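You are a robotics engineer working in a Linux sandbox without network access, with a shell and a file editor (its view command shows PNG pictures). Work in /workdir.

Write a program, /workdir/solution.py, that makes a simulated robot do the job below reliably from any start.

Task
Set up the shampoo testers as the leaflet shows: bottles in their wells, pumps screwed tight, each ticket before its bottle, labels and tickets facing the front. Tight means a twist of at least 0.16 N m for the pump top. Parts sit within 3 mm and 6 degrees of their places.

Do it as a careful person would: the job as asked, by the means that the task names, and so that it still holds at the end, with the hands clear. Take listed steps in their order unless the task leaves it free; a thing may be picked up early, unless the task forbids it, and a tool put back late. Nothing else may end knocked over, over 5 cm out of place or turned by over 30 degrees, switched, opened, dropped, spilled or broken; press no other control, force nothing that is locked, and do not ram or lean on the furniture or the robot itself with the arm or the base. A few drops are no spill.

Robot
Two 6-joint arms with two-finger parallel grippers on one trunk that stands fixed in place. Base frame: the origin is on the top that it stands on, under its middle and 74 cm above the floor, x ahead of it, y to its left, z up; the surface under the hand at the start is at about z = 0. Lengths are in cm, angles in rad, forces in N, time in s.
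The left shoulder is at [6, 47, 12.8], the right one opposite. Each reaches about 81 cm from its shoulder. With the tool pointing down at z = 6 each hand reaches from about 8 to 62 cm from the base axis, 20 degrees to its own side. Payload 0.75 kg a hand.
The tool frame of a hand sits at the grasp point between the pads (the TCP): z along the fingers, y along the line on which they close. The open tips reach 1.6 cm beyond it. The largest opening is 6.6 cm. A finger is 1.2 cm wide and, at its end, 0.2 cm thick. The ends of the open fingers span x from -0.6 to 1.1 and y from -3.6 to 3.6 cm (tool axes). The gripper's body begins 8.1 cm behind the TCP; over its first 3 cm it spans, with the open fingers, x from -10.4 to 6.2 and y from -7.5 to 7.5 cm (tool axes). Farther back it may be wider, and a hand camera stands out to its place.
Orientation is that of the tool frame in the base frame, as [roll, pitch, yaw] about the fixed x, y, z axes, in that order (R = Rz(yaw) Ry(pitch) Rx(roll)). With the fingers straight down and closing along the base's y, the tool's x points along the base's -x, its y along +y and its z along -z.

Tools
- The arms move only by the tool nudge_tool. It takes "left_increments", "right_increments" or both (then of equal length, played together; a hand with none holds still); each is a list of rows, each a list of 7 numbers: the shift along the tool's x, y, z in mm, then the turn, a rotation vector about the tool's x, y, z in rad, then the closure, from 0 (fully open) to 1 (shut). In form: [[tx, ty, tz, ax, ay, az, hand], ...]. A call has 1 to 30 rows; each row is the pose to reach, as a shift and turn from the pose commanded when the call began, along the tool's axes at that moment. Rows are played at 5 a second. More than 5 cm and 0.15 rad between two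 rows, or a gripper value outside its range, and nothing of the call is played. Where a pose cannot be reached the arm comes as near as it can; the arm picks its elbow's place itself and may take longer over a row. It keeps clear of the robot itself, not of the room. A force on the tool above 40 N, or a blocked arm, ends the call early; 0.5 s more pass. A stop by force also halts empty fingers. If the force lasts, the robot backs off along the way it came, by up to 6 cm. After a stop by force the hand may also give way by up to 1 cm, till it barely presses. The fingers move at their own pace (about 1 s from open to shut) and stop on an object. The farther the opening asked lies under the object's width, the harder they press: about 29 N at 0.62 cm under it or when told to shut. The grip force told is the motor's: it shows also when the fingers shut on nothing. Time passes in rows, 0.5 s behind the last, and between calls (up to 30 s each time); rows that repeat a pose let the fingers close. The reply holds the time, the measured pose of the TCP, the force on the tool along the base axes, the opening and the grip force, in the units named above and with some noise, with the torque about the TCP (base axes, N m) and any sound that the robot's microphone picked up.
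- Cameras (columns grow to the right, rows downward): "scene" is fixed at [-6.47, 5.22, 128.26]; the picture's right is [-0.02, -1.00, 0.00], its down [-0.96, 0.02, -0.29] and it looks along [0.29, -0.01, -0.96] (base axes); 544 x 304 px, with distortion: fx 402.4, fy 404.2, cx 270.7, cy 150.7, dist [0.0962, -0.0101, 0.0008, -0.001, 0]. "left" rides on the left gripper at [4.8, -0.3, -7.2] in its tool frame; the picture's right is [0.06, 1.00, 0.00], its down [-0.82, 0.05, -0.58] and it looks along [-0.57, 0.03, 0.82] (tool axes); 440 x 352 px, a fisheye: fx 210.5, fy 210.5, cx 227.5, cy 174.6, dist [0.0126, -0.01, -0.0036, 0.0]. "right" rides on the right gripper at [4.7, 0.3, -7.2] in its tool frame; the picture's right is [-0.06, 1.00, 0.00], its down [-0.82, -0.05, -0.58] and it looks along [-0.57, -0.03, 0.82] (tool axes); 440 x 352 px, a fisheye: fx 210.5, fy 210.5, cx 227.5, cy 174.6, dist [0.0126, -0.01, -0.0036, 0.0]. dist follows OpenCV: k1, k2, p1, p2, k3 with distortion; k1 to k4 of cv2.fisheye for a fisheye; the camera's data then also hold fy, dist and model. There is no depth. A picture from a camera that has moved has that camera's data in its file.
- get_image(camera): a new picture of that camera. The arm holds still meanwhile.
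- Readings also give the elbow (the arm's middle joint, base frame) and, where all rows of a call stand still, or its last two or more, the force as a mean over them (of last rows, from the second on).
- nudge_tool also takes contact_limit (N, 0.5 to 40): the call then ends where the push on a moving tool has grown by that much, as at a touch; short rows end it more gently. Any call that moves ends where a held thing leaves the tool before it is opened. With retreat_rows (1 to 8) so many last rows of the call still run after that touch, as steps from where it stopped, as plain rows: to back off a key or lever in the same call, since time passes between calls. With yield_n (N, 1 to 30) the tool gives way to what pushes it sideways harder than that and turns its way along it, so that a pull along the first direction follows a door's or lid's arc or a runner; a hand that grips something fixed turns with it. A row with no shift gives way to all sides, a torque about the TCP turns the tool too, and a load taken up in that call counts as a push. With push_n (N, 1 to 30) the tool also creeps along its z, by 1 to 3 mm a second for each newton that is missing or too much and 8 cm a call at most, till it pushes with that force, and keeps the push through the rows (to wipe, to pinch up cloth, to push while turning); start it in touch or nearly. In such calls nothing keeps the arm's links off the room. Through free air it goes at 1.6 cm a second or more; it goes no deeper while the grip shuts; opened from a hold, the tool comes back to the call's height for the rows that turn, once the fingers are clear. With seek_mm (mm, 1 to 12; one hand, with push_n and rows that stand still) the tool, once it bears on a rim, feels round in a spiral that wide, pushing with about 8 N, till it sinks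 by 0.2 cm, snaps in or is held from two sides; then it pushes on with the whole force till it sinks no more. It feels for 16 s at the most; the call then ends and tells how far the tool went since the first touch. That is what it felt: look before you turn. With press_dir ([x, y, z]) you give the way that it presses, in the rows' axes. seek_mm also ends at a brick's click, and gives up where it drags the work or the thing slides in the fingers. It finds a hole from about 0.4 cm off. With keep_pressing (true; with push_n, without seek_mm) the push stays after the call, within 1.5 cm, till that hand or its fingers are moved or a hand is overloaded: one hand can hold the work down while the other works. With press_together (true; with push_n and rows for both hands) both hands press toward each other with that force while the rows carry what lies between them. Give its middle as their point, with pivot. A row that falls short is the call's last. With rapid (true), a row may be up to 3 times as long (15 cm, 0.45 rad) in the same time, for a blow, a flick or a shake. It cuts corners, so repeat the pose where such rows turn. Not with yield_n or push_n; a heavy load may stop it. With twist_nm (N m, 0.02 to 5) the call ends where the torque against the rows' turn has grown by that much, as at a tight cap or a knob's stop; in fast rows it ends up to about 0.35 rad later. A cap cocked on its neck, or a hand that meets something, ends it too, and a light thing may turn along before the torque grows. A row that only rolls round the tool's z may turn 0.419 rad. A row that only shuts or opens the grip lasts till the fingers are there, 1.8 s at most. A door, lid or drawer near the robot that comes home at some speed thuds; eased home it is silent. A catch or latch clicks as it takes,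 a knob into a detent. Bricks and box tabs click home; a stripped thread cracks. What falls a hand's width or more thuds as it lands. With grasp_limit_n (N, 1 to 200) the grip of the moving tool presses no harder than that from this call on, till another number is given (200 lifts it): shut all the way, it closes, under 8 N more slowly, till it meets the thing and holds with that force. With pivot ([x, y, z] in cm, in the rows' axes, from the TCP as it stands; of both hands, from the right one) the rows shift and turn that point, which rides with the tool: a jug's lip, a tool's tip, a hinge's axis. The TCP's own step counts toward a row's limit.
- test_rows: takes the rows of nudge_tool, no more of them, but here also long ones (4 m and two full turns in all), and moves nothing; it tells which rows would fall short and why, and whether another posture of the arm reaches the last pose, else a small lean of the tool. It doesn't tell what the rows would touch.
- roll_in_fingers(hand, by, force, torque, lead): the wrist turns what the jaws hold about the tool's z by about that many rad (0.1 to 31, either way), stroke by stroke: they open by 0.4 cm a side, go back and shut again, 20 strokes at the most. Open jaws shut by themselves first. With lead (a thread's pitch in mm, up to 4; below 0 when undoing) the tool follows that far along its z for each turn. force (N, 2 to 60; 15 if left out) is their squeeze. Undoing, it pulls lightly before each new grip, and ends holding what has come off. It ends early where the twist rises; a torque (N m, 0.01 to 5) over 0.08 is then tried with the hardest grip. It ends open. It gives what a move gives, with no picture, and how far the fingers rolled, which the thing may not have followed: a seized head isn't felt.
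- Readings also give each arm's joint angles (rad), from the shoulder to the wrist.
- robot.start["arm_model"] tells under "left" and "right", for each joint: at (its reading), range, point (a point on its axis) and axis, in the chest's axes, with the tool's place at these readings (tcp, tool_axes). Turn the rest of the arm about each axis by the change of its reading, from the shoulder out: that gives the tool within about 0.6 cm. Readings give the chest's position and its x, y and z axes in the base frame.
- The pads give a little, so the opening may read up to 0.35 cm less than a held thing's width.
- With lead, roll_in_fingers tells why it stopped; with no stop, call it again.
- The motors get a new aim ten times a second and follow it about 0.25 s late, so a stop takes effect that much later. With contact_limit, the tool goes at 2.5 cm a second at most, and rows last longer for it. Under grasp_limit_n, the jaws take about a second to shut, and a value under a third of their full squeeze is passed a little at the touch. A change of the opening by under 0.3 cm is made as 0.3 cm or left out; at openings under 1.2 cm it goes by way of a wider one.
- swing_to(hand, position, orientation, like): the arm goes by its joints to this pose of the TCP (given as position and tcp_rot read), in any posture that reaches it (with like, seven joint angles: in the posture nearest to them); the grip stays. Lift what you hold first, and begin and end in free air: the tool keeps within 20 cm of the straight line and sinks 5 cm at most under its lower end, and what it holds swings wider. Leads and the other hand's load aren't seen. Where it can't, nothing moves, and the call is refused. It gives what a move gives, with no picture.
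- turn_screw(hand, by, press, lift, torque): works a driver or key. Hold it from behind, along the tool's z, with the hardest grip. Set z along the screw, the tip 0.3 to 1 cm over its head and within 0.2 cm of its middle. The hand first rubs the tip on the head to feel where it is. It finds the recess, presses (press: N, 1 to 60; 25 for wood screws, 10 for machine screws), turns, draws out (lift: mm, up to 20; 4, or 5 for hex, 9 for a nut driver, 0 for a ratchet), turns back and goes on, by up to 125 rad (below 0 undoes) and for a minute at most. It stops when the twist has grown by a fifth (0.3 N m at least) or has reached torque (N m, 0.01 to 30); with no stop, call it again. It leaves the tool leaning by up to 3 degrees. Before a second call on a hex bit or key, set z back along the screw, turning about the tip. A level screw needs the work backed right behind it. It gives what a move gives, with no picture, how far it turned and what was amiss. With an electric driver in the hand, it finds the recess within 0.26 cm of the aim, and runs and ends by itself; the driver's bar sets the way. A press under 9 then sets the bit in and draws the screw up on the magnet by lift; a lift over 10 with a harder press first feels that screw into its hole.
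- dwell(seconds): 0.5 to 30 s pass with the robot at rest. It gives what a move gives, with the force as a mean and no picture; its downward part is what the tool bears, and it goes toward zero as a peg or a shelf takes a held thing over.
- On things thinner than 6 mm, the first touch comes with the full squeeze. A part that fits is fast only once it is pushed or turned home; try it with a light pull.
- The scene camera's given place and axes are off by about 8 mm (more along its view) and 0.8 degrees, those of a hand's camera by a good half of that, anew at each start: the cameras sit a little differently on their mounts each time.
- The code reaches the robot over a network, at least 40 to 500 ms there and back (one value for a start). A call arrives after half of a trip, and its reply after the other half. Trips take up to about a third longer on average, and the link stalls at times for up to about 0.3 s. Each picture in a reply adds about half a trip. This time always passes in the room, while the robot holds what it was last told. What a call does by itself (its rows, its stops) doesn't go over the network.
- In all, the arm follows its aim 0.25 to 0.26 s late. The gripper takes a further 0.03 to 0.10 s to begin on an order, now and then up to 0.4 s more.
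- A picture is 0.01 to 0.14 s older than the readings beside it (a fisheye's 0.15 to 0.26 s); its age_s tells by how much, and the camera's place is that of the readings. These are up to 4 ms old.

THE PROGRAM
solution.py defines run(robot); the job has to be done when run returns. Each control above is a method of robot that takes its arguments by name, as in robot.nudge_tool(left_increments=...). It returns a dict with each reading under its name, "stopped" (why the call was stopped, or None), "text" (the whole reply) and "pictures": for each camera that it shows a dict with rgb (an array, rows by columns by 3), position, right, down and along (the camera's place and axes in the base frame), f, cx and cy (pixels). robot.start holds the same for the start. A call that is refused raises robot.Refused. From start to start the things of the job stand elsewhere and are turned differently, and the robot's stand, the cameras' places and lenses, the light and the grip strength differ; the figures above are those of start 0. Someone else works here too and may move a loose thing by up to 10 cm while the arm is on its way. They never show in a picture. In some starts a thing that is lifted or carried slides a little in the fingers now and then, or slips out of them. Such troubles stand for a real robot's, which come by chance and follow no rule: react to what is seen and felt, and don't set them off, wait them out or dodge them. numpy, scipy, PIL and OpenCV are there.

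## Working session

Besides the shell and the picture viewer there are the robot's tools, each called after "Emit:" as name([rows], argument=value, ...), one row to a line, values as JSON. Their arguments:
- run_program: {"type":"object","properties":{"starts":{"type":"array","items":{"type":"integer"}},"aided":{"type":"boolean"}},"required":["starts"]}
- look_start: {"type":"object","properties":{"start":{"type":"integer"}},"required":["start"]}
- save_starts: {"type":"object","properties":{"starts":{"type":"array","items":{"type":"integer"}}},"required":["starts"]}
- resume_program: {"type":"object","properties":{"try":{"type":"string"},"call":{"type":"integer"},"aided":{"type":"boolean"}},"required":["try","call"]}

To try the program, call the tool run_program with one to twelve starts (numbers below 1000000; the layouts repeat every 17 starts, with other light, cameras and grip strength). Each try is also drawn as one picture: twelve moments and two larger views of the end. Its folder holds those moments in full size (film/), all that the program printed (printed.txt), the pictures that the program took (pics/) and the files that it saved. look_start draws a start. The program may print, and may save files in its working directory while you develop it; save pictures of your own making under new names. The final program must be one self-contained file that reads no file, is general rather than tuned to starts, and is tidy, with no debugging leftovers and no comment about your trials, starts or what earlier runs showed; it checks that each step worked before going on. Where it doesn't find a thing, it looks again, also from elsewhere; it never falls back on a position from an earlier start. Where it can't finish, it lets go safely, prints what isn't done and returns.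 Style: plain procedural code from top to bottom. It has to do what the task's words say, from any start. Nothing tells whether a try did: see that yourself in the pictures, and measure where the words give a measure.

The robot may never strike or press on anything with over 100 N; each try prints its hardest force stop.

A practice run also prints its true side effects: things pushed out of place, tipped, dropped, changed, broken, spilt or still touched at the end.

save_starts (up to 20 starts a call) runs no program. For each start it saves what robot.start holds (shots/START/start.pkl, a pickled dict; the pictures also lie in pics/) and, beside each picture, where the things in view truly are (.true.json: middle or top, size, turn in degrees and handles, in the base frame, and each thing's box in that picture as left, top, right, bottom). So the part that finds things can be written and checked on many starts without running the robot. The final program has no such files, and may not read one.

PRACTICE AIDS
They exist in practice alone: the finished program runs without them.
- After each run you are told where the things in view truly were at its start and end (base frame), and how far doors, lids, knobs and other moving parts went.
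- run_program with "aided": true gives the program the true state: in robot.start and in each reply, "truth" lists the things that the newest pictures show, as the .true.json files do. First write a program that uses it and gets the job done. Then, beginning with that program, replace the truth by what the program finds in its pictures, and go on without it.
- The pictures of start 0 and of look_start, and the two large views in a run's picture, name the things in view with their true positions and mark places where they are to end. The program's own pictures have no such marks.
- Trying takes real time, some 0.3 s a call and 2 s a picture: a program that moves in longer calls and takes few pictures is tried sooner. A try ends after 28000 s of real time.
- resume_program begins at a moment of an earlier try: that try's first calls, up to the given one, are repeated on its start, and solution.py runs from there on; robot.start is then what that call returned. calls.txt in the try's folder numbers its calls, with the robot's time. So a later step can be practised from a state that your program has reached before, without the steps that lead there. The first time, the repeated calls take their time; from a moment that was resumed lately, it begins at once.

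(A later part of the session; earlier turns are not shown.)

Emit:
run_program(starts=[17,18,19,20,21,22,23,24,25], aided=true)

```text
start 17: the program crashed; ended at 1 s after 1 calls; force stops 0; side effects: none; picture: runs/022_start17/film.png
truly, at the start (base frame, cm): tester stand middle [40.1, -0.7, 1.7], turned -93.0 degrees; wild fig tester middle [33.3, 19.0, 5.3], turned -68.0 degrees; wild fig ticket middle [28.6, -0.1, 3.1], turned -93.0 degrees; olive leaf tester middle [46.2, 30.6, 5.3], turned -146.0 degrees; olive leaf ticket middle [28.2, -7.5, 3.1], turned -93.0 degrees; almond tester middle [23.0, 23.1, 5.3], turned 60.0 degrees; almond ticket middle [29.1, 7.4, 3.1], turned -93.0 degrees; pump top middle [23.0, 3.6, 1.3], turned -50.0 degrees; pump top middle [22.5, -19.7, 1.3], turned -175.0 degrees; pump top middle [29.2, -15.6, 0.8], turned 51.0 degrees; ticket rest middle [28.6, -0.1, 1.1], turned -93.0 degrees; pump holder middle [39.7, -24.3, 4.9], turned -93.0 degrees; leaflet middle [61.2, 10.6, 13.3], turned -92.0 degrees; lane divider middle [36.5, 42.0, 5.9], turned 0.0 degrees; divider rest middle [36.5, 42.0, 1.5], turned 0.0 degrees
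truly, at the end (base frame, cm): tester stand middle [40.1, -0.7, 1.7], turned -93.0 degrees; wild fig tester middle [33.3, 19.0, 5.3], turned -68.0 degrees; wild fig ticket middle [28.6, -0.1, 3.1], turned -93.0 degrees; olive leaf tester middle [46.2, 30.6, 5.3], turned -146.0 degrees; olive leaf ticket middle [28.2, -7.5, 3.1], turned -93.0 degrees; almond tester middle [23.0, 23.1, 5.3], turned 60.0 degrees; almond ticket middle [29.1, 7.4, 3.1], turned -93.0 degrees; pump top middle [23.0, 3.6, 1.3], turned -50.0 degrees; pump top middle [22.5, -19.7, 1.3], turned -175.0 degrees; pump top middle [29.2, -15.6, 0.8], turned 51.0 degrees; ticket rest middle [28.6, -0.1, 1.1], turned -93.0 degrees; pump holder middle [39.7, -24.3, 4.9], turned -93.0 degrees; leaflet middle [61.2, 10.6, 13.3], turned -92.0 degrees; lane divider middle [36.5, 42.0, 5.9], turned 0.0 degrees; divider rest middle [36.5, 42.0, 1.5], turned 0.0 degrees
Traceback (most recent call last):
  File "solution.py", line 10, in run
    for side in MIRROR: get_in_step(robot,side); assert travel(robot,side,PARKED[side],speed=4)
                                                        ~~~~~~^^^^^^^^^^^^^^^^^^^^^^^^^^^^^^^^^
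AssertionError

start 18: the program crashed; ended at 1 s after 1 calls; force stops 0; side effects: none; picture: runs/022_start18/film.png
truly, at the start (base frame, cm): tester stand middle [40.1, 8.1, 1.7], turned 77.0 degrees; wild fig tester middle [34.6, 30.2, 5.3], turned 113.0 degrees; wild fig ticket middle [20.1, 13.1, 3.1], turned -63.0 degrees; olive leaf tester middle [44.0, 33.2, 5.3], turned -127.0 degrees; olive leaf ticket middle [23.5, 6.4, 3.1], turned -63.0 degrees; almond tester middle [17.8, 30.8, 5.3], turned 14.0 degrees; almond ticket middle [16.7, 19.8, 3.1], turned -63.0 degrees; pump top middle [13.1, -19.8, 1.3], turned -58.0 degrees; pump top middle [47.2, -19.5, 1.3], turned -93.0 degrees; pump top middle [17.8, -16.6, 1.3], turned -179.0 degrees; pump holder middle [27.8, -18.7, 4.9], turned -85.0 degrees; ticket rest middle [20.1, 13.1, 1.1], turned -63.0 degrees; lane divider middle [36.5, 47.0, 5.9], turned 0.0 degrees; divider rest middle [36.5, 47.0, 1.5], turned 0.0 degrees; leaflet middle [64.7, 12.3, 13.3], turned -93.0 degrees; new bud box middle [36.8, 58.2, 3.8], turned -93.0 degrees
truly, at the end (base frame, cm): tester stand middle [40.1, 8.1, 1.7], turned 77.0 degrees; wild fig tester middle [34.6, 30.2, 5.3], turned 113.0 degrees; wild fig ticket middle [20.1, 13.1, 3.1], turned -63.0 degrees; olive leaf tester middle [44.0, 33.2, 5.3], turned -127.0 degrees; olive leaf ticket middle [23.5, 6.4, 3.1], turned -63.0 degrees; almond tester middle [17.8, 30.8, 5.3], turned 14.0 degrees; almond ticket middle [16.7, 19.8, 3.1], turned -63.0 degrees; pump top middle [13.1, -19.8, 1.3], turned -58.0 degrees; pump top middle [47.2, -19.5, 1.3], turned -93.0 degrees; pump top middle [17.8, -16.6, 1.3], turned -179.0 degrees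; pump holder middle [27.8, -18.7, 4.9], turned -85.0 degrees; ticket rest middle [20.1, 13.1, 1.1], turned -63.0 degrees; lane divider middle [36.5, 47.0, 5.9], turned 0.0 degrees; divider rest middle [36.5, 47.0, 1.5], turned 0.0 degrees; leaflet middle [64.7, 12.3, 13.3], turned -93.0 degrees; new bud box middle [36.8, 58.2, 3.8], turned -93.0 degrees
Traceback (most recent call last):
  File "solution.py", line 10, in run
    for side in MIRROR: get_in_step(robot,side); assert travel(robot,side,PARKED[side],speed=4)
                                                        ~~~~~~^^^^^^^^^^^^^^^^^^^^^^^^^^^^^^^^^
AssertionError

start 19: the program crashed; ended at 1 s after 1 calls; force stops 0; side effects: none; picture: runs/022_start19/film.png
truly, at the start (base frame, cm): tester stand middle [37.8, 9.2, 1.7], turned -88.0 degrees; wild fig tester middle [37.7, 35.6, 5.3], turned -89.0 degrees; wild fig ticket middle [18.3, 15.7, 3.1], turned -64.0 degrees; olive leaf tester middle [45.0, 34.4, 5.3], turned -54.0 degrees; olive leaf ticket middle [21.6, 8.9, 3.1], turned -64.0 degrees; almond tester middle [28.5, 33.4, 5.3], turned 23.0 degrees; almond ticket middle [15.1, 22.4, 3.1], turned -64.0 degrees; pump top middle [6.2, -15.9, 1.3], turned 20.0 degrees; pump top middle [15.0, 8.0, 1.3], turned -127.0 degrees; pump top middle [35.6, -15.4, 1.7], turned -97.0 degrees; lane divider middle [36.5, 47.0, 5.9], turned 0.0 degrees; divider rest middle [36.5, 47.0, 1.5], turned 0.0 degrees; new bud box middle [28.0, 58.2, 3.8], turned 86.0 degrees; new bud box middle [36.8, 58.2, 3.8], turned -93.0 degrees; new bud box middle [45.6, 58.2, 3.8], turned -82.0 degrees; pump holder middle [26.3, -15.9, 4.9], turned -104.0 degrees
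truly, at the end (base frame, cm): tester stand middle [37.8, 9.2, 1.7], turned -88.0 degrees; wild fig tester middle [37.7, 35.6, 5.3], turned -89.0 degrees; wild fig ticket middle [18.3, 15.7, 3.1], turned -64.0 degrees; olive leaf tester middle [45.0, 34.4, 5.3], turned -54.0 degrees; olive leaf ticket middle [21.6, 8.9, 3.1], turned -64.0 degrees; almond tester middle [28.5, 33.4, 5.3], turned 23.0 degrees; almond ticket middle [15.1, 22.4, 3.1], turned -64.0 degrees; pump top middle [6.2, -15.9, 1.3], turned 20.0 degrees; pump top middle [15.0, 8.0, 1.3], turned -127.0 degrees; pump top middle [35.6, -15.4, 1.7], turned -97.0 degrees; lane divider middle [36.5, 47.0, 5.9], turned 0.0 degrees; divider rest middle [36.5, 47.0, 1.5], turned 0.0 degrees; new bud box middle [28.0, 58.2, 3.8], turned 86.0 degrees; new bud box middle [36.8, 58.2, 3.8], turned -93.0 degrees; new bud box middle [45.6, 58.2, 3.8], turned -82.0 degrees; pump holder middle [26.3, -15.9, 4.9], turned -104.0 degrees
Traceback (most recent call last):
  File "solution.py", line 10, in run
    for side in MIRROR: get_in_step(robot,side); assert travel(robot,side,PARKED[side],speed=4)
                                                        ~~~~~~^^^^^^^^^^^^^^^^^^^^^^^^^^^^^^^^^
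AssertionError

start 20: the program crashed; ended at 1 s after 1 calls; force stops 0; side effects: none; picture: runs/022_start20/film.png
truly, at the start (base frame, cm): tester stand middle [28.2, 2.8, 1.7], turned -92.0 degrees; wild fig tester middle [42.9, 15.8, 5.3], turned -74.0 degrees; wild fig ticket middle [15.3, -0.9, 3.1], turned -89.0 degrees; olive leaf tester middle [41.7, 28.6, 5.3], turned -145.0 degrees; olive leaf ticket middle [15.4, -8.4, 3.1], turned -89.0 degrees; almond tester middle [31.2, 24.1, 5.3], turned -12.0 degrees; almond ticket middle [15.2, 6.6, 3.1], turned -89.0 degrees; pump top middle [43.1, -7.9, 1.3], turned -36.0 degrees; pump top middle [44.5, 3.5, 2.3], turned 72.0 degrees; pump top middle [17.5, -25.1, 1.3], turned -68.0 degrees; pump holder middle [24.9, -22.7, 4.9], turned -106.0 degrees; ticket rest middle [15.3, -0.9, 1.1], turned -89.0 degrees; leaflet middle [58.4, 5.6, 13.3], turned -91.0 degrees; lane divider middle [31.5, 42.0, 5.9], turned 0.0 degrees; divider rest middle [31.5, 42.0, 1.5], turned 0.0 degrees; new bud box middle [31.8, 53.2, 3.8], turned -93.0 degrees
truly, at the end (base frame, cm): tester stand middle [28.2, 2.8, 1.7], turned -92.0 degrees; wild fig tester middle [42.9, 15.8, 5.3], turned -74.0 degrees; wild fig ticket middle [15.3, -0.9, 3.1], turned -89.0 degrees; olive leaf tester middle [41.7, 28.6, 5.3], turned -145.0 degrees; olive leaf ticket middle [15.4, -8.4, 3.1], turned -89.0 degrees; almond tester middle [31.2, 24.1, 5.3], turned -12.0 degrees; almond ticket middle [15.2, 6.6, 3.1], turned -89.0 degrees; pump top middle [43.1, -7.9, 1.3], turned -36.0 degrees; pump top middle [44.5, 3.5, 2.3], turned 72.0 degrees; pump top middle [17.5, -25.1, 1.3], turned -68.0 degrees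; pump holder middle [24.9, -22.7, 4.9], turned -106.0 degrees; ticket rest middle [15.3, -0.9, 1.1], turned -89.0 degrees; leaflet middle [58.4, 5.6, 13.3], turned -91.0 degrees; lane divider middle [31.5, 42.0, 5.9], turned 0.0 degrees; divider rest middle [31.5, 42.0, 1.5], turned 0.0 degrees; new bud box middle [31.8, 53.2, 3.8], turned -93.0 degrees
Traceback (most recent call last):
  File "solution.py", line 10, in run
    for side in MIRROR: get_in_step(robot,side); assert travel(robot,side,PARKED[side],speed=4)
                                                        ~~~~~~^^^^^^^^^^^^^^^^^^^^^^^^^^^^^^^^^
AssertionError

start 21: the program crashed; ended at 1 s after 1 calls; force stops 0; side effects: none; picture: runs/022_start21/film.png
truly, at the start (base frame, cm): tester stand middle [29.9, 6.3, 1.7], turned -87.0 degrees; wild fig tester middle [29.7, 26.6, 5.3], turned 33.0 degrees; wild fig ticket middle [13.5, 7.1, 3.1], turned -105.0 degrees; olive leaf tester middle [42.5, 27.2, 5.3], turned -84.0 degrees; olive leaf ticket middle [11.6, -0.1, 3.1], turned -105.0 degrees; almond tester middle [21.6, 28.9, 5.3], turned -31.0 degrees; almond ticket middle [15.3, 14.4, 3.1], turned -105.0 degrees; pump top middle [32.3, -31.1, 1.8], turned -175.0 degrees; pump top middle [42.3, -18.4, 1.3], turned -137.0 degrees; pump top middle [9.7, -13.2, 1.3], turned 159.0 degrees; ticket rest middle [13.5, 7.1, 1.1], turned -105.0 degrees; leaflet middle [54.4, -0.8, 13.3], turned -85.0 degrees; pump holder middle [29.8, -26.6, 4.9], turned -85.0 degrees; lane divider middle [31.5, 42.0, 5.9], turned 0.0 degrees; divider rest middle [31.5, 42.0, 1.5], turned 0.0 degrees; new bud box middle [31.8, 53.2, 3.8], turned -93.0 degrees
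truly, at the end (base frame, cm): tester stand middle [29.9, 6.3, 1.7], turned -87.0 degrees; wild fig tester middle [29.7, 26.6, 5.3], turned 33.0 degrees; wild fig ticket middle [13.5, 7.1, 3.1], turned -105.0 degrees; olive leaf tester middle [42.5, 27.2, 5.3], turned -84.0 degrees; olive leaf ticket middle [11.6, -0.1, 3.1], turned -105.0 degrees; almond tester middle [21.6, 28.9, 5.3], turned -31.0 degrees; almond ticket middle [15.3, 14.4, 3.1], turned -105.0 degrees; pump top middle [32.3, -31.1, 1.8], turned -175.0 degrees; pump top middle [42.3, -18.4, 1.3], turned -137.0 degrees; pump top middle [9.7, -13.2, 1.3], turned 159.0 degrees; ticket rest middle [13.5, 7.1, 1.1], turned -105.0 degrees; leaflet middle [54.4, -0.8, 13.3], turned -85.0 degrees; pump holder middle [29.8, -26.6, 4.9], turned -85.0 degrees; lane divider middle [31.5, 42.0, 5.9], turned 0.0 degrees; divider rest middle [31.5, 42.0, 1.5], turned 0.0 degrees; new bud box middle [31.8, 53.2, 3.8], turned -93.0 degrees
Traceback (most recent call last):
  File "solution.py", line 10, in run
    for side in MIRROR: get_in_step(robot,side); assert travel(robot,side,PARKED[side],speed=4)
                                                        ~~~~~~^^^^^^^^^^^^^^^^^^^^^^^^^^^^^^^^^
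AssertionError

start 22: the program crashed; ended at 1 s after 1 calls; force stops 0; side effects: none; picture: runs/022_start22/film.png
truly, at the start (base frame, cm): tester stand middle [34.9, 4.4, 1.7], turned -82.0 degrees; wild fig tester middle [29.6, 24.5, 5.3], turned -84.0 degrees; wild fig ticket middle [18.2, 5.4, 3.1], turned -96.0 degrees; olive leaf tester middle [37.9, 28.1, 5.3], turned -122.0 degrees; olive leaf ticket middle [17.4, -2.0, 3.1], turned -96.0 degrees; almond tester middle [11.6, 26.1, 5.3], turned 26.0 degrees; almond ticket middle [19.0, 12.9, 3.1], turned -96.0 degrees; pump top middle [8.2, -21.2, 1.3], turned -36.0 degrees; pump top middle [27.7, -11.2, 1.3], turned -103.0 degrees; pump top middle [15.3, -30.0, 1.3], turned -50.0 degrees; pump holder middle [20.7, -22.0, 4.9], turned -96.0 degrees; leaflet middle [56.1, 11.3, 13.3], turned -90.0 degrees; ticket rest middle [18.2, 5.4, 1.1], turned -96.0 degrees; lane divider middle [31.5, 42.0, 5.9], turned 0.0 degrees; divider rest middle [31.5, 42.0, 1.5], turned 0.0 degrees; new bud box middle [31.8, 53.2, 3.8], turned -93.0 degrees
truly, at the end (base frame, cm): tester stand middle [34.9, 4.4, 1.7], turned -82.0 degrees; wild fig tester middle [29.6, 24.5, 5.3], turned -84.0 degrees; wild fig ticket middle [18.2, 5.4, 3.1], turned -96.0 degrees; olive leaf tester middle [37.9, 28.1, 5.3], turned -122.0 degrees; olive leaf ticket middle [17.4, -2.0, 3.1], turned -96.0 degrees; almond tester middle [11.6, 26.1, 5.3], turned 26.0 degrees; almond ticket middle [19.0, 12.9, 3.1], turned -96.0 degrees; pump top middle [8.2, -21.2, 1.3], turned -36.0 degrees; pump top middle [27.7, -11.2, 1.3], turned -103.0 degrees; pump top middle [15.3, -30.0, 1.3], turned -50.0 degrees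; pump holder middle [20.7, -22.0, 4.9], turned -96.0 degrees; leaflet middle [56.1, 11.3, 13.3], turned -90.0 degrees; ticket rest middle [18.2, 5.4, 1.1], turned -96.0 degrees; lane divider middle [31.5, 42.0, 5.9], turned 0.0 degrees; divider rest middle [31.5, 42.0, 1.5], turned 0.0 degrees; new bud box middle [31.8, 53.2, 3.8], turned -93.0 degrees
Traceback (most recent call last):
  File "solution.py", line 10, in run
    for side in MIRROR: get_in_step(robot,side); assert travel(robot,side,PARKED[side],speed=4)
                                                        ~~~~~~^^^^^^^^^^^^^^^^^^^^^^^^^^^^^^^^^
AssertionError

start 23: the program crashed; ended at 1 s after 1 calls; force stops 0; side effects: none; picture: runs/022_start23/film.png
truly, at the start (base frame, cm): tester stand middle [35.8, 10.6, 1.7], turned -101.0 degrees; wild fig tester middle [34.3, 33.0, 5.3], turned -74.0 degrees; wild fig ticket middle [20.4, 9.0, 3.1], turned -95.0 degrees; olive leaf tester middle [47.2, 30.7, 5.3], turned -95.0 degrees; olive leaf ticket middle [19.9, 1.6, 3.1], turned -95.0 degrees; almond tester middle [17.5, 30.5, 5.3], turned -17.0 degrees; almond ticket middle [21.0, 16.5, 3.1], turned -95.0 degrees; pump top middle [13.4, -1.3, 1.3], turned -148.0 degrees; pump top middle [45.8, -24.9, 1.3], turned 156.0 degrees; pump top middle [59.3, -24.2, 1.3], turned -109.0 degrees; pump holder middle [44.2, -15.8, 4.9], turned -89.0 degrees; lane divider middle [36.5, 47.0, 5.9], turned 0.0 degrees; ticket rest middle [20.4, 9.0, 1.1], turned -95.0 degrees; divider rest middle [36.5, 47.0, 1.5], turned 0.0 degrees; leaflet middle [64.5, 11.6, 13.3], turned -87.0 degrees; new bud box middle [36.8, 58.2, 3.8], turned -93.0 degrees
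truly, at the end (base frame, cm): tester stand middle [35.8, 10.6, 1.7], turned -101.0 degrees; wild fig tester middle [34.3, 33.0, 5.3], turned -74.0 degrees; wild fig ticket middle [20.4, 9.0, 3.1], turned -95.0 degrees; olive leaf tester middle [47.2, 30.7, 5.3], turned -95.0 degrees; olive leaf ticket middle [19.9, 1.6, 3.1], turned -95.0 degrees; almond tester middle [17.5, 30.5, 5.3], turned -17.0 degrees; almond ticket middle [21.0, 16.5, 3.1], turned -95.0 degrees; pump top middle [13.4, -1.3, 1.3], turned -148.0 degrees; pump top middle [45.8, -24.9, 1.3], turned 156.0 degrees; pump top middle [59.3, -24.2, 1.3], turned -109.0 degrees; pump holder middle [44.2, -15.8, 4.9], turned -89.0 degrees; lane divider middle [36.5, 47.0, 5.9], turned 0.0 degrees; ticket rest middle [20.4, 9.0, 1.1], turned -95.0 degrees; divider rest middle [36.5, 47.0, 1.5], turned 0.0 degrees; leaflet middle [64.5, 11.6, 13.3], turned -87.0 degrees; new bud box middle [36.8, 58.2, 3.8], turned -93.0 degrees
Traceback (most recent call last):
  File "solution.py", line 10, in run
    for side in MIRROR: get_in_step(robot,side); assert travel(robot,side,PARKED[side],speed=4)
                                                        ~~~~~~^^^^^^^^^^^^^^^^^^^^^^^^^^^^^^^^^
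AssertionError

start 24: the program crashed; ended at 1 s after 1 calls; force stops 0; side effects: none; picture: runs/022_start24/film.png
truly, at the start (base frame, cm): tester stand middle [34.3, 19.7, 1.7], turned -93.0 degrees; wild fig tester middle [36.6, 46.1, 5.3], turned -89.0 degrees; wild fig ticket middle [18.6, 21.7, 3.1], turned -109.0 degrees; olive leaf tester middle [49.8, 43.4, 5.3], turned -86.0 degrees; olive leaf ticket middle [16.1, 14.6, 3.1], turned -109.0 degrees; almond tester middle [23.9, 40.5, 5.3], turned -12.0 degrees; almond ticket middle [21.0, 28.8, 3.1], turned -109.0 degrees; pump top middle [14.7, -4.1, 1.3], turned 7.0 degrees; pump top middle [28.4, -13.5, 1.3], turned -131.0 degrees; pump top middle [49.2, 21.3, 1.3], turned -18.0 degrees; lane divider middle [36.5, 57.0, 5.9], turned 0.0 degrees; divider rest middle [36.5, 57.0, 1.5], turned 0.0 degrees; new bud box middle [28.0, 68.2, 3.8], turned 86.0 degrees; new bud box middle [36.8, 68.2, 3.8], turned -93.0 degrees; new bud box middle [45.6, 68.2, 3.8], turned -82.0 degrees; ticket rest middle [18.6, 21.7, 1.1], turned -109.0 degrees
truly, at the end (base frame, cm): tester stand middle [34.3, 19.7, 1.7], turned -93.0 degrees; wild fig tester middle [36.6, 46.1, 5.3], turned -89.0 degrees; wild fig ticket middle [18.6, 21.7, 3.1], turned -109.0 degrees; olive leaf tester middle [49.8, 43.4, 5.3], turned -86.0 degrees; olive leaf ticket middle [16.1, 14.6, 3.1], turned -109.0 degrees; almond tester middle [23.9, 40.5, 5.3], turned -12.0 degrees; almond ticket middle [21.0, 28.8, 3.1], turned -109.0 degrees; pump top middle [14.7, -4.1, 1.3], turned 7.0 degrees; pump top middle [28.4, -13.5, 1.3], turned -131.0 degrees; pump top middle [49.2, 21.3, 1.3], turned -18.0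 degrees; lane divider middle [36.5, 57.0, 5.9], turned 0.0 degrees; divider rest middle [36.5, 57.0, 1.5], turned 0.0 degrees; new bud box middle [28.0, 68.2, 3.8], turned 86.0 degrees; new bud box middle [36.8, 68.2, 3.8], turned -93.0 degrees; new bud box middle [45.6, 68.2, 3.8], turned -82.0 degrees; ticket rest middle [18.6, 21.7, 1.1], turned -109.0 degrees
Traceback (most recent call last):
  File "solution.py", line 10, in run
    for side in MIRROR: get_in_step(robot,side); assert travel(robot,side,PARKED[side],speed=4)
                                                        ~~~~~~^^^^^^^^^^^^^^^^^^^^^^^^^^^^^^^^^
AssertionError

start 25: the program crashed; ended at 1 s after 1 calls; force stops 0; side effects: none; picture: runs/022_start25/film.png
truly, at the start (base frame, cm): tester stand middle [34.8, 10.4, 1.7], turned -85.0 degrees; wild fig tester middle [33.8, 36.8, 5.3], turned -95.0 degrees; wild fig ticket middle [21.4, 6.4, 3.1], turned -95.0 degrees; olive leaf tester middle [45.5, 34.5, 5.3], turned -135.0 degrees; olive leaf ticket middle [20.7, -1.1, 3.1], turned -95.0 degrees; almond tester middle [20.8, 28.7, 5.3], turned 118.0 degrees; almond ticket middle [22.0, 13.9, 3.1], turned -95.0 degrees; pump top middle [28.8, -19.1, 1.3], turned -95.0 degrees; pump top middle [37.7, -8.6, 1.8], turned -51.0 degrees; pump top middle [45.0, -17.1, 1.3], turned 11.0 degrees; pump holder middle [37.7, -12.9, 4.9], turned -85.0 degrees; ticket rest middle [21.4, 6.4, 1.1], turned -95.0 degrees; lane divider middle [36.5, 47.0, 5.9], turned 0.0 degrees; divider rest middle [36.5, 47.0, 1.5], turned 0.0 degrees; leaflet middle [65.5, 9.8, 13.3], turned -86.0 degrees
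truly, at the end (base frame, cm): tester stand middle [34.8, 10.4, 1.7], turned -85.0 degrees; wild fig tester middle [33.8, 36.8, 5.3], turned -95.0 degrees; wild fig ticket middle [21.4, 6.4, 3.1], turned -95.0 degrees; olive leaf tester middle [45.5, 34.5, 5.3], turned -135.0 degrees; olive leaf ticket middle [20.7, -1.1, 3.1], turned -95.0 degrees; almond tester middle [20.8, 28.7, 5.3], turned 118.0 degrees; almond ticket middle [22.0, 13.9, 3.1], turned -95.0 degrees; pump top middle [28.8, -19.1, 1.3], turned -95.0 degrees; pump top middle [37.7, -8.6, 1.8], turned -51.0 degrees; pump top middle [45.0, -17.1, 1.3], turned 11.0 degrees; pump holder middle [37.7, -12.9, 4.9], turned -85.0 degrees; ticket rest middle [21.4, 6.4, 1.1], turned -95.0 degrees; lane divider middle [36.5, 47.0, 5.9], turned 0.0 degrees; divider rest middle [36.5, 47.0, 1.5], turned 0.0 degrees; leaflet middle [65.5, 9.8, 13.3], turned -86.0 degrees
Traceback (most recent call last):
  File "solution.py", line 10, in run
    for side in MIRROR: get_in_step(robot,side); assert travel(robot,side,PARKED[side],speed=4)
                                                        ~~~~~~^^^^^^^^^^^^^^^^^^^^^^^^^^^^^^^^^
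AssertionError
```

Emit:
run_program(starts=[26,27,28,29,30,31,32,33], aided=true)

```text
start 26: the program crashed; ended at 1 s after 1 calls; force stops 0; side effects: none; picture: runs/023_start26/film.png
truly, at the start (base frame, cm): tester stand middle [30.7, 18.4, 1.7], turned -97.0 degrees; wild fig tester middle [28.4, 46.9, 5.3], turned -95.0 degrees; wild fig ticket middle [13.2, 21.1, 3.1], turned -67.0 degrees; olive leaf tester middle [43.3, 40.7, 5.3], turned -147.0 degrees; olive leaf ticket middle [16.2, 14.3, 3.1], turned -67.0 degrees; almond tester middle [19.5, 44.0, 5.3], turned -25.0 degrees; almond ticket middle [10.3, 28.0, 3.1], turned -67.0 degrees; pump top middle [24.7, 3.8, 2.0], turned 62.0 degrees; pump top middle [39.0, 4.2, 1.3], turned 103.0 degrees; pump top middle [42.1, -11.0, 1.3], turned -38.0 degrees; lane divider middle [31.5, 57.0, 5.9], turned 0.0 degrees; divider rest middle [31.5, 57.0, 1.5], turned 0.0 degrees; new bud box middle [40.6, 68.2, 3.8], turned -82.0 degrees; new bud box middle [31.8, 68.2, 3.8], turned -93.0 degrees; new bud box middle [23.0, 68.2, 3.8], turned 86.0 degrees; leaflet middle [60.7, 14.4, 13.3], turned -89.0 degrees
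truly, at the end (base frame, cm): tester stand middle [30.7, 18.4, 1.7], turned -97.0 degrees; wild fig tester middle [28.4, 46.9, 5.3], turned -95.0 degrees; wild fig ticket middle [13.2, 21.1, 3.1], turned -67.0 degrees; olive leaf tester middle [43.3, 40.7, 5.3], turned -147.0 degrees; olive leaf ticket middle [16.2, 14.3, 3.1], turned -67.0 degrees; almond tester middle [19.5, 44.0, 5.3], turned -25.0 degrees; almond ticket middle [10.3, 28.0, 3.1], turned -67.0 degrees; pump top middle [24.7, 3.8, 2.0], turned 62.0 degrees; pump top middle [39.0, 4.2, 1.3], turned 103.0 degrees; pump top middle [42.1, -11.0, 1.3], turned -38.0 degrees; lane divider middle [31.5, 57.0, 5.9], turned 0.0 degrees; divider rest middle [31.5, 57.0, 1.5], turned 0.0 degrees; new bud box middle [40.6, 68.2, 3.8], turned -82.0 degrees; new bud box middle [31.8, 68.2, 3.8], turned -93.0 degrees; new bud box middle [23.0, 68.2, 3.8], turned 86.0 degrees; leaflet middle [60.7, 14.4, 13.3], turned -89.0 degrees
Traceback (most recent call last):
  File "solution.py", line 10, in run
    for side in MIRROR: get_in_step(robot,side); assert travel(robot,side,PARKED[side],speed=4)
                                                        ~~~~~~^^^^^^^^^^^^^^^^^^^^^^^^^^^^^^^^^
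AssertionError

start 27: the program crashed; ended at 1 s after 1 calls; force stops 0; side effects: none; picture: runs/023_start27/film.png
truly, at the start (base frame, cm): tester stand middle [41.9, 19.2, 1.7], turned -78.0 degrees; wild fig tester middle [36.1, 41.4, 5.3], turned -106.0 degrees; wild fig ticket middle [19.8, 21.2, 3.1], turned -89.0 degrees; olive leaf tester middle [46.9, 42.1, 5.3], turned -116.0 degrees; olive leaf ticket middle [20.0, 13.7, 3.1], turned -89.0 degrees; almond tester middle [26.6, 44.1, 5.3], turned -33.0 degrees; almond ticket middle [19.7, 28.7, 3.1], turned -89.0 degrees; pump top middle [22.3, -0.7, 1.6], turned 6.0 degrees; pump top middle [36.2, -14.3, 1.3], turned 116.0 degrees; pump top middle [15.4, 10.3, 1.9], turned -92.0 degrees; pump holder middle [32.8, -2.1, 4.9], turned -89.0 degrees; ticket rest middle [19.8, 21.2, 1.1], turned -89.0 degrees; lane divider middle [36.5, 57.0, 5.9], turned 0.0 degrees; divider rest middle [36.5, 57.0, 1.5], turned 0.0 degrees; leaflet middle [63.7, 17.6, 13.3], turned -89.0 degrees
truly, at the end (base frame, cm): tester stand middle [41.9, 19.2, 1.7], turned -78.0 degrees; wild fig tester middle [36.1, 41.4, 5.3], turned -106.0 degrees; wild fig ticket middle [19.8, 21.2, 3.1], turned -89.0 degrees; olive leaf tester middle [46.9, 42.1, 5.3], turned -116.0 degrees; olive leaf ticket middle [20.0, 13.7, 3.1], turned -89.0 degrees; almond tester middle [26.6, 44.1, 5.3], turned -33.0 degrees; almond ticket middle [19.7, 28.7, 3.1], turned -89.0 degrees; pump top middle [22.3, -0.7, 1.6], turned 6.0 degrees; pump top middle [36.2, -14.3, 1.3], turned 116.0 degrees; pump top middle [15.4, 10.3, 1.9], turned -92.0 degrees; pump holder middle [32.8, -2.1, 4.9], turned -89.0 degrees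; ticket rest middle [19.8, 21.2, 1.1], turned -89.0 degrees; lane divider middle [36.5, 57.0, 5.9], turned 0.0 degrees; leaflet middle [63.7, 17.6, 13.3], turned -89.0 degrees; divider rest middle [36.5, 57.0, 1.5], turned 0.0 degrees
Traceback (most recent call last):
  File "solution.py", line 10, in run
    for side in MIRROR: get_in_step(robot,side); assert travel(robot,side,PARKED[side],speed=4)
                                                        ~~~~~~^^^^^^^^^^^^^^^^^^^^^^^^^^^^^^^^^
AssertionError

start 28: the program crashed; ended at 1 s after 1 calls; force stops 0; side effects: none; picture: runs/023_start28/film.png
truly, at the start (base frame, cm): tester stand middle [36.9, 10.2, 1.7], turned -98.0 degrees; wild fig tester middle [36.1, 33.2, 5.3], turned -93.0 degrees; wild fig ticket middle [20.7, 17.3, 3.1], turned -110.0 degrees; olive leaf tester middle [44.0, 34.9, 5.3], turned -126.0 degrees; olive leaf ticket middle [18.2, 10.3, 3.1], turned -110.0 degrees; almond tester middle [17.0, 36.3, 5.3], turned -43.0 degrees; almond ticket middle [23.2, 24.4, 3.1], turned -110.0 degrees; pump top middle [46.0, -23.4, 1.3], turned -77.0 degrees; pump top middle [21.8, -19.7, 1.2], turned 106.0 degrees; pump top middle [46.2, -10.6, 1.3], turned -98.0 degrees; pump holder middle [34.6, -13.2, 4.9], turned -98.0 degrees; lane divider middle [36.5, 52.0, 5.9], turned 0.0 degrees; divider rest middle [36.5, 52.0, 1.5], turned 0.0 degrees; leaflet middle [64.2, 22.9, 13.3], turned -85.0 degrees; ticket rest middle [20.7, 17.3, 1.1], turned -110.0 degrees; new bud box middle [36.8, 63.2, 3.8], turned -93.0 degrees
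truly, at the end (base frame, cm): tester stand middle [36.9, 10.2, 1.7], turned -98.0 degrees; wild fig tester middle [36.1, 33.2, 5.3], turned -93.0 degrees; wild fig ticket middle [20.7, 17.3, 3.1], turned -110.0 degrees; olive leaf tester middle [44.0, 34.9, 5.3], turned -126.0 degrees; olive leaf ticket middle [18.2, 10.3, 3.1], turned -110.0 degrees; almond tester middle [17.0, 36.3, 5.3], turned -43.0 degrees; almond ticket middle [23.2, 24.4, 3.1], turned -110.0 degrees; pump top middle [46.0, -23.4, 1.3], turned -77.0 degrees; pump top middle [21.8, -19.7, 1.2], turned 106.0 degrees; pump top middle [46.2, -10.6, 1.3], turned -98.0 degrees; pump holder middle [34.6, -13.2, 4.9], turned -98.0 degrees; lane divider middle [36.5, 52.0, 5.9], turned 0.0 degrees; divider rest middle [36.5, 52.0, 1.5], turned 0.0 degrees; leaflet middle [64.2, 22.9, 13.3], turned -85.0 degrees; ticket rest middle [20.7, 17.3, 1.1], turned -110.0 degrees; new bud box middle [36.8, 63.2, 3.8], turned -93.0 degrees
Traceback (most recent call last):
  File "solution.py", line 10, in run
    for side in MIRROR: get_in_step(robot,side); assert travel(robot,side,PARKED[side],speed=4)
                                                        ~~~~~~^^^^^^^^^^^^^^^^^^^^^^^^^^^^^^^^^
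AssertionError

start 29: the program crashed; ended at 1 s after 1 calls; force stops 0; side effects: none; picture: runs/023_start29/film.png
truly, at the start (base frame, cm): tester stand middle [33.7, -1.3, 1.7], turned -91.0 degrees; wild fig tester middle [36.3, 27.2, 5.3], turned -70.0 degrees; wild fig ticket middle [23.2, -2.6, 3.1], turned -89.0 degrees; olive leaf tester middle [48.1, 24.8, 5.3], turned -141.0 degrees; olive leaf ticket middle [23.4, -10.1, 3.1], turned -89.0 degrees; almond tester middle [28.9, 19.4, 5.3], turned -8.0 degrees; almond ticket middle [23.0, 4.9, 3.1], turned -89.0 degrees; pump top middle [22.6, -31.6, 1.5], turned 76.0 degrees; pump top middle [13.5, -17.0, 1.3], turned 171.0 degrees; pump top middle [48.0, 1.5, 1.3], turned 93.0 degrees; pump holder middle [32.9, -28.2, 4.9], turned -93.0 degrees; ticket rest middle [23.2, -2.6, 1.1], turned -89.0 degrees; lane divider middle [36.5, 37.0, 5.9], turned 0.0 degrees; divider rest middle [36.5, 37.0, 1.5], turned 0.0 degrees; leaflet middle [63.3, -4.8, 13.3], turned -94.0 degrees; new bud box middle [36.8, 48.2, 3.8], turned -93.0 degrees
truly, at the end (base frame, cm): tester stand middle [33.7, -1.3, 1.7], turned -91.0 degrees; wild fig tester middle [36.3, 27.2, 5.3], turned -70.0 degrees; wild fig ticket middle [23.2, -2.6, 3.1], turned -89.0 degrees; olive leaf tester middle [48.1, 24.8, 5.3], turned -141.0 degrees; olive leaf ticket middle [23.4, -10.1, 3.1], turned -89.0 degrees; almond tester middle [28.9, 19.4, 5.3], turned -8.0 degrees; almond ticket middle [23.0, 4.9, 3.1], turned -89.0 degrees; pump top middle [22.6, -31.6, 1.5], turned 76.0 degrees; pump top middle [13.5, -17.0, 1.3], turned 171.0 degrees; pump top middle [48.0, 1.5, 1.3], turned 93.0 degrees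; pump holder middle [32.9, -28.2, 4.9], turned -93.0 degrees; ticket rest middle [23.2, -2.6, 1.1], turned -89.0 degrees; lane divider middle [36.5, 37.0, 5.9], turned 0.0 degrees; divider rest middle [36.5, 37.0, 1.5], turned 0.0 degrees; leaflet middle [63.3, -4.8, 13.3], turned -94.0 degrees; new bud box middle [36.8, 48.2, 3.8], turned -93.0 degrees
Traceback (most recent call last):
  File "solution.py", line 10, in run
    for side in MIRROR: get_in_step(robot,side); assert travel(robot,side,PARKED[side],speed=4)
                                                        ~~~~~~^^^^^^^^^^^^^^^^^^^^^^^^^^^^^^^^^
AssertionError

start 30: the program crashed; ended at 1 s after 1 calls; force stops 0; side effects: none; picture: runs/023_start30/film.png
truly, at the start (base frame, cm): tester stand middle [33.6, 9.9, 1.7], turned -90.0 degrees; wild fig tester middle [36.8, 31.2, 5.3], turned -51.0 degrees; wild fig ticket middle [19.9, 9.9, 3.1], turned -92.0 degrees; olive leaf tester middle [44.8, 30.6, 5.3], turned -36.0 degrees; olive leaf ticket middle [19.6, 2.4, 3.1], turned -92.0 degrees; almond tester middle [26.0, 38.7, 5.3], turned 74.0 degrees; almond ticket middle [20.2, 17.4, 3.1], turned -92.0 degrees; pump top middle [25.9, -12.6, 1.3], turned -33.0 degrees; pump top middle [28.0, -23.8, 0.8], turned -154.0 degrees; pump top middle [48.6, -6.5, 1.3], turned 51.0 degrees; pump holder middle [37.3, -15.4, 4.9], turned -90.0 degrees; lane divider middle [36.5, 47.0, 5.9], turned 0.0 degrees; ticket rest middle [19.9, 9.9, 1.1], turned -92.0 degrees; divider rest middle [36.5, 47.0, 1.5], turned 0.0 degrees; leaflet middle [64.2, 8.1, 13.3], turned -90.0 degrees; new bud box middle [36.8, 58.2, 3.8], turned -93.0 degrees
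truly, at the end (base frame, cm): tester stand middle [33.6, 9.9, 1.7], turned -90.0 degrees; wild fig tester middle [36.8, 31.2, 5.3], turned -51.0 degrees; wild fig ticket middle [19.9, 9.9, 3.1], turned -92.0 degrees; olive leaf tester middle [44.8, 30.6, 5.3], turned -36.0 degrees; olive leaf ticket middle [19.6, 2.4, 3.1], turned -92.0 degrees; almond tester middle [26.0, 38.7, 5.3], turned 74.0 degrees; almond ticket middle [20.2, 17.4, 3.1], turned -92.0 degrees; pump top middle [25.9, -12.6, 1.3], turned -33.0 degrees; pump top middle [28.0, -23.8, 0.8], turned -154.0 degrees; pump top middle [48.6, -6.5, 1.3], turned 51.0 degrees; pump holder middle [37.3, -15.4, 4.9], turned -90.0 degrees; lane divider middle [36.5, 47.0, 5.9], turned 0.0 degrees; ticket rest middle [19.9, 9.9, 1.1], turned -92.0 degrees; divider rest middle [36.5, 47.0, 1.5], turned 0.0 degrees; leaflet middle [64.2, 8.1, 13.3], turned -90.0 degrees; new bud box middle [36.8, 58.2, 3.8], turned -93.0 degrees
Traceback (most recent call last):
  File "solution.py", line 10, in run
    for side in MIRROR: get_in_step(robot,side); assert travel(robot,side,PARKED[side],speed=4)
                                                        ~~~~~~^^^^^^^^^^^^^^^^^^^^^^^^^^^^^^^^^
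AssertionError

start 31: the program crashed; ended at 1 s after 1 calls; force stops 0; side effects: none; picture: runs/023_start31/film.png
truly, at the start (base frame, cm): tester stand middle [37.2, -2.2, 1.7], turned -72.0 degrees; wild fig tester middle [35.9, 23.5, 5.3], turned 22.0 degrees; wild fig ticket middle [23.0, -1.0, 3.1], turned -90.0 degrees; olive leaf tester middle [49.3, 22.8, 5.3], turned -128.0 degrees; olive leaf ticket middle [23.0, -8.5, 3.1], turned -90.0 degrees; almond tester middle [18.5, 16.8, 5.3], turned -61.0 degrees; almond ticket middle [23.0, 6.5, 3.1], turned -90.0 degrees; pump top middle [18.7, -26.4, 1.3], turned 165.0 degrees; pump top middle [15.5, -18.6, 1.3], turned -156.0 degrees; pump top middle [53.6, -32.3, 1.3], turned -49.0 degrees; ticket rest middle [23.0, -1.0, 1.1], turned -90.0 degrees; pump holder middle [36.0, -29.9, 4.9], turned -92.0 degrees; lane divider middle [36.5, 37.0, 5.9], turned 0.0 degrees; leaflet middle [63.7, -7.4, 13.3], turned -92.0 degrees; divider rest middle [36.5, 37.0, 1.5], turned 0.0 degrees; new bud box middle [36.8, 48.2, 3.8], turned -93.0 degrees
truly, at the end (base frame, cm): tester stand middle [37.2, -2.2, 1.7], turned -72.0 degrees; wild fig tester middle [35.9, 23.5, 5.3], turned 22.0 degrees; wild fig ticket middle [23.0, -1.0, 3.1], turned -90.0 degrees; olive leaf tester middle [49.3, 22.8, 5.3], turned -128.0 degrees; olive leaf ticket middle [23.0, -8.5, 3.1], turned -90.0 degrees; almond tester middle [18.5, 16.8, 5.3], turned -61.0 degrees; almond ticket middle [23.0, 6.5, 3.1], turned -90.0 degrees; pump top middle [18.7, -26.4, 1.3], turned 165.0 degrees; pump top middle [15.5, -18.6, 1.3], turned -156.0 degrees; pump top middle [53.6, -32.3, 1.3], turned -49.0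 degrees; ticket rest middle [23.0, -1.0, 1.1], turned -90.0 degrees; pump holder middle [36.0, -29.9, 4.9], turned -92.0 degrees; lane divider middle [36.5, 37.0, 5.9], turned 0.0 degrees; leaflet middle [63.7, -7.4, 13.3], turned -92.0 degrees; divider rest middle [36.5, 37.0, 1.5], turned 0.0 degrees; new bud box middle [36.8, 48.2, 3.8], turned -93.0 degrees
Traceback (most recent call last):
  File "solution.py", line 10, in run
    for side in MIRROR: get_in_step(robot,side); assert travel(robot,side,PARKED[side],speed=4)
                                                        ~~~~~~^^^^^^^^^^^^^^^^^^^^^^^^^^^^^^^^^
AssertionError

start 32: the program crashed; ended at 1 s after 1 calls; force stops 0; side effects: none; picture: runs/023_start32/film.png
truly, at the start (base frame, cm): tester stand middle [29.5, -1.0, 1.7], turned -90.0 degrees; wild fig tester middle [31.8, 23.4, 5.3], turned -76.0 degrees; wild fig ticket middle [14.0, 1.7, 3.1], turned -104.0 degrees; olive leaf tester middle [43.0, 16.4, 5.3], turned -111.0 degrees; olive leaf ticket middle [12.1, -5.5, 3.1], turned -104.0 degrees; almond tester middle [18.5, 23.9, 5.3], turned 3.0 degrees; almond ticket middle [15.9, 9.0, 3.1], turned -104.0 degrees; pump top middle [43.7, 0.9, 1.3], turned -90.0 degrees; pump top middle [21.7, -31.6, 1.3], turned -4.0 degrees; pump top middle [28.2, -29.4, 1.2], turned 48.0 degrees; pump holder middle [25.1, -25.7, 4.9], turned -89.0 degrees; leaflet middle [58.6, 1.0, 13.3], turned -86.0 degrees; ticket rest middle [14.0, 1.7, 1.1], turned -104.0 degrees; lane divider middle [31.5, 37.0, 5.9], turned 0.0 degrees; divider rest middle [31.5, 37.0, 1.5], turned 0.0 degrees
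truly, at the end (base frame, cm): tester stand middle [29.5, -1.0, 1.7], turned -90.0 degrees; wild fig tester middle [31.8, 23.4, 5.3], turned -76.0 degrees; wild fig ticket middle [14.0, 1.7, 3.1], turned -104.0 degrees; olive leaf tester middle [43.0, 16.4, 5.3], turned -111.0 degrees; olive leaf ticket middle [12.1, -5.5, 3.1], turned -104.0 degrees; almond tester middle [18.5, 23.9, 5.3], turned 3.0 degrees; almond ticket middle [15.9, 9.0, 3.1], turned -104.0 degrees; pump top middle [43.7, 0.9, 1.3], turned -90.0 degrees; pump top middle [21.7, -31.6, 1.3], turned -4.0 degrees; pump top middle [28.2, -29.4, 1.2], turned 48.0 degrees; pump holder middle [25.1, -25.7, 4.9], turned -89.0 degrees; leaflet middle [58.6, 1.0, 13.3], turned -86.0 degrees; ticket rest middle [14.0, 1.7, 1.1], turned -104.0 degrees; lane divider middle [31.5, 37.0, 5.9], turned 0.0 degrees; divider rest middle [31.5, 37.0, 1.5], turned 0.0 degrees
Traceback (most recent call last):
  File "solution.py", line 10, in run
    for side in MIRROR: get_in_step(robot,side); assert travel(robot,side,PARKED[side],speed=4)
                                                        ~~~~~~^^^^^^^^^^^^^^^^^^^^^^^^^^^^^^^^^
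AssertionError

start 33: the program crashed; ended at 1 s after 1 calls; force stops 0; side effects: none; picture: runs/023_start33/film.png
truly, at the start (base frame, cm): tester stand middle [35.3, 13.3, 1.7], turned -90.0 degrees; wild fig tester middle [34.1, 40.6, 5.3], turned -68.0 degrees; wild fig ticket middle [20.3, 16.8, 3.1], turned -81.0 degrees; olive leaf tester middle [50.6, 37.1, 5.3], turned -150.0 degrees; olive leaf ticket middle [21.4, 9.4, 3.1], turned -81.0 degrees; almond tester middle [23.7, 33.7, 5.3], turned -34.0 degrees; almond ticket middle [19.2, 24.2, 3.1], turned -81.0 degrees; pump top middle [31.4, -19.3, 0.8], turned -124.0 degrees; pump top middle [48.9, 6.9, 1.3], turned -19.0 degrees; pump top middle [19.0, -3.9, 1.3], turned -7.0 degrees; pump holder middle [35.1, -11.0, 4.9], turned -85.0 degrees; ticket rest middle [20.3, 16.8, 1.1], turned -81.0 degrees; lane divider middle [36.5, 52.0, 5.9], turned 0.0 degrees; divider rest middle [36.5, 52.0, 1.5], turned 0.0 degrees; new bud box middle [28.0, 63.2, 3.8], turned 86.0 degrees; new bud box middle [36.8, 63.2, 3.8], turned -93.0 degrees
truly, at the end (base frame, cm): tester stand middle [35.3, 13.3, 1.7], turned -90.0 degrees; wild fig tester middle [34.1, 40.6, 5.3], turned -68.0 degrees; wild fig ticket middle [20.3, 16.8, 3.1], turned -81.0 degrees; olive leaf tester middle [50.6, 37.1, 5.3], turned -150.0 degrees; olive leaf ticket middle [21.4, 9.4, 3.1], turned -81.0 degrees; almond tester middle [23.7, 33.7, 5.3], turned -34.0 degrees; almond ticket middle [19.2, 24.2, 3.1], turned -81.0 degrees; pump top middle [31.4, -19.3, 0.8], turned -124.0 degrees; pump top middle [48.9, 6.9, 1.3], turned -19.0 degrees; pump top middle [19.0, -3.9, 1.3], turned -7.0 degrees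; pump holder middle [35.1, -11.0, 4.9], turned -85.0 degrees; ticket rest middle [20.3, 16.8, 1.1], turned -81.0 degrees; lane divider middle [36.5, 52.0, 5.9], turned 0.0 degrees; divider rest middle [36.5, 52.0, 1.5], turned 0.0 degrees; new bud box middle [28.0, 63.2, 3.8], turned 86.0 degrees; new bud box middle [36.8, 63.2, 3.8], turned -93.0 degrees
Traceback (most recent call last):
  File "solution.py", line 10, in run
    for side in MIRROR: get_in_step(robot,side); assert travel(robot,side,PARKED[side],speed=4)
                                                        ~~~~~~^^^^^^^^^^^^^^^^^^^^^^^^^^^^^^^^^
AssertionError
```

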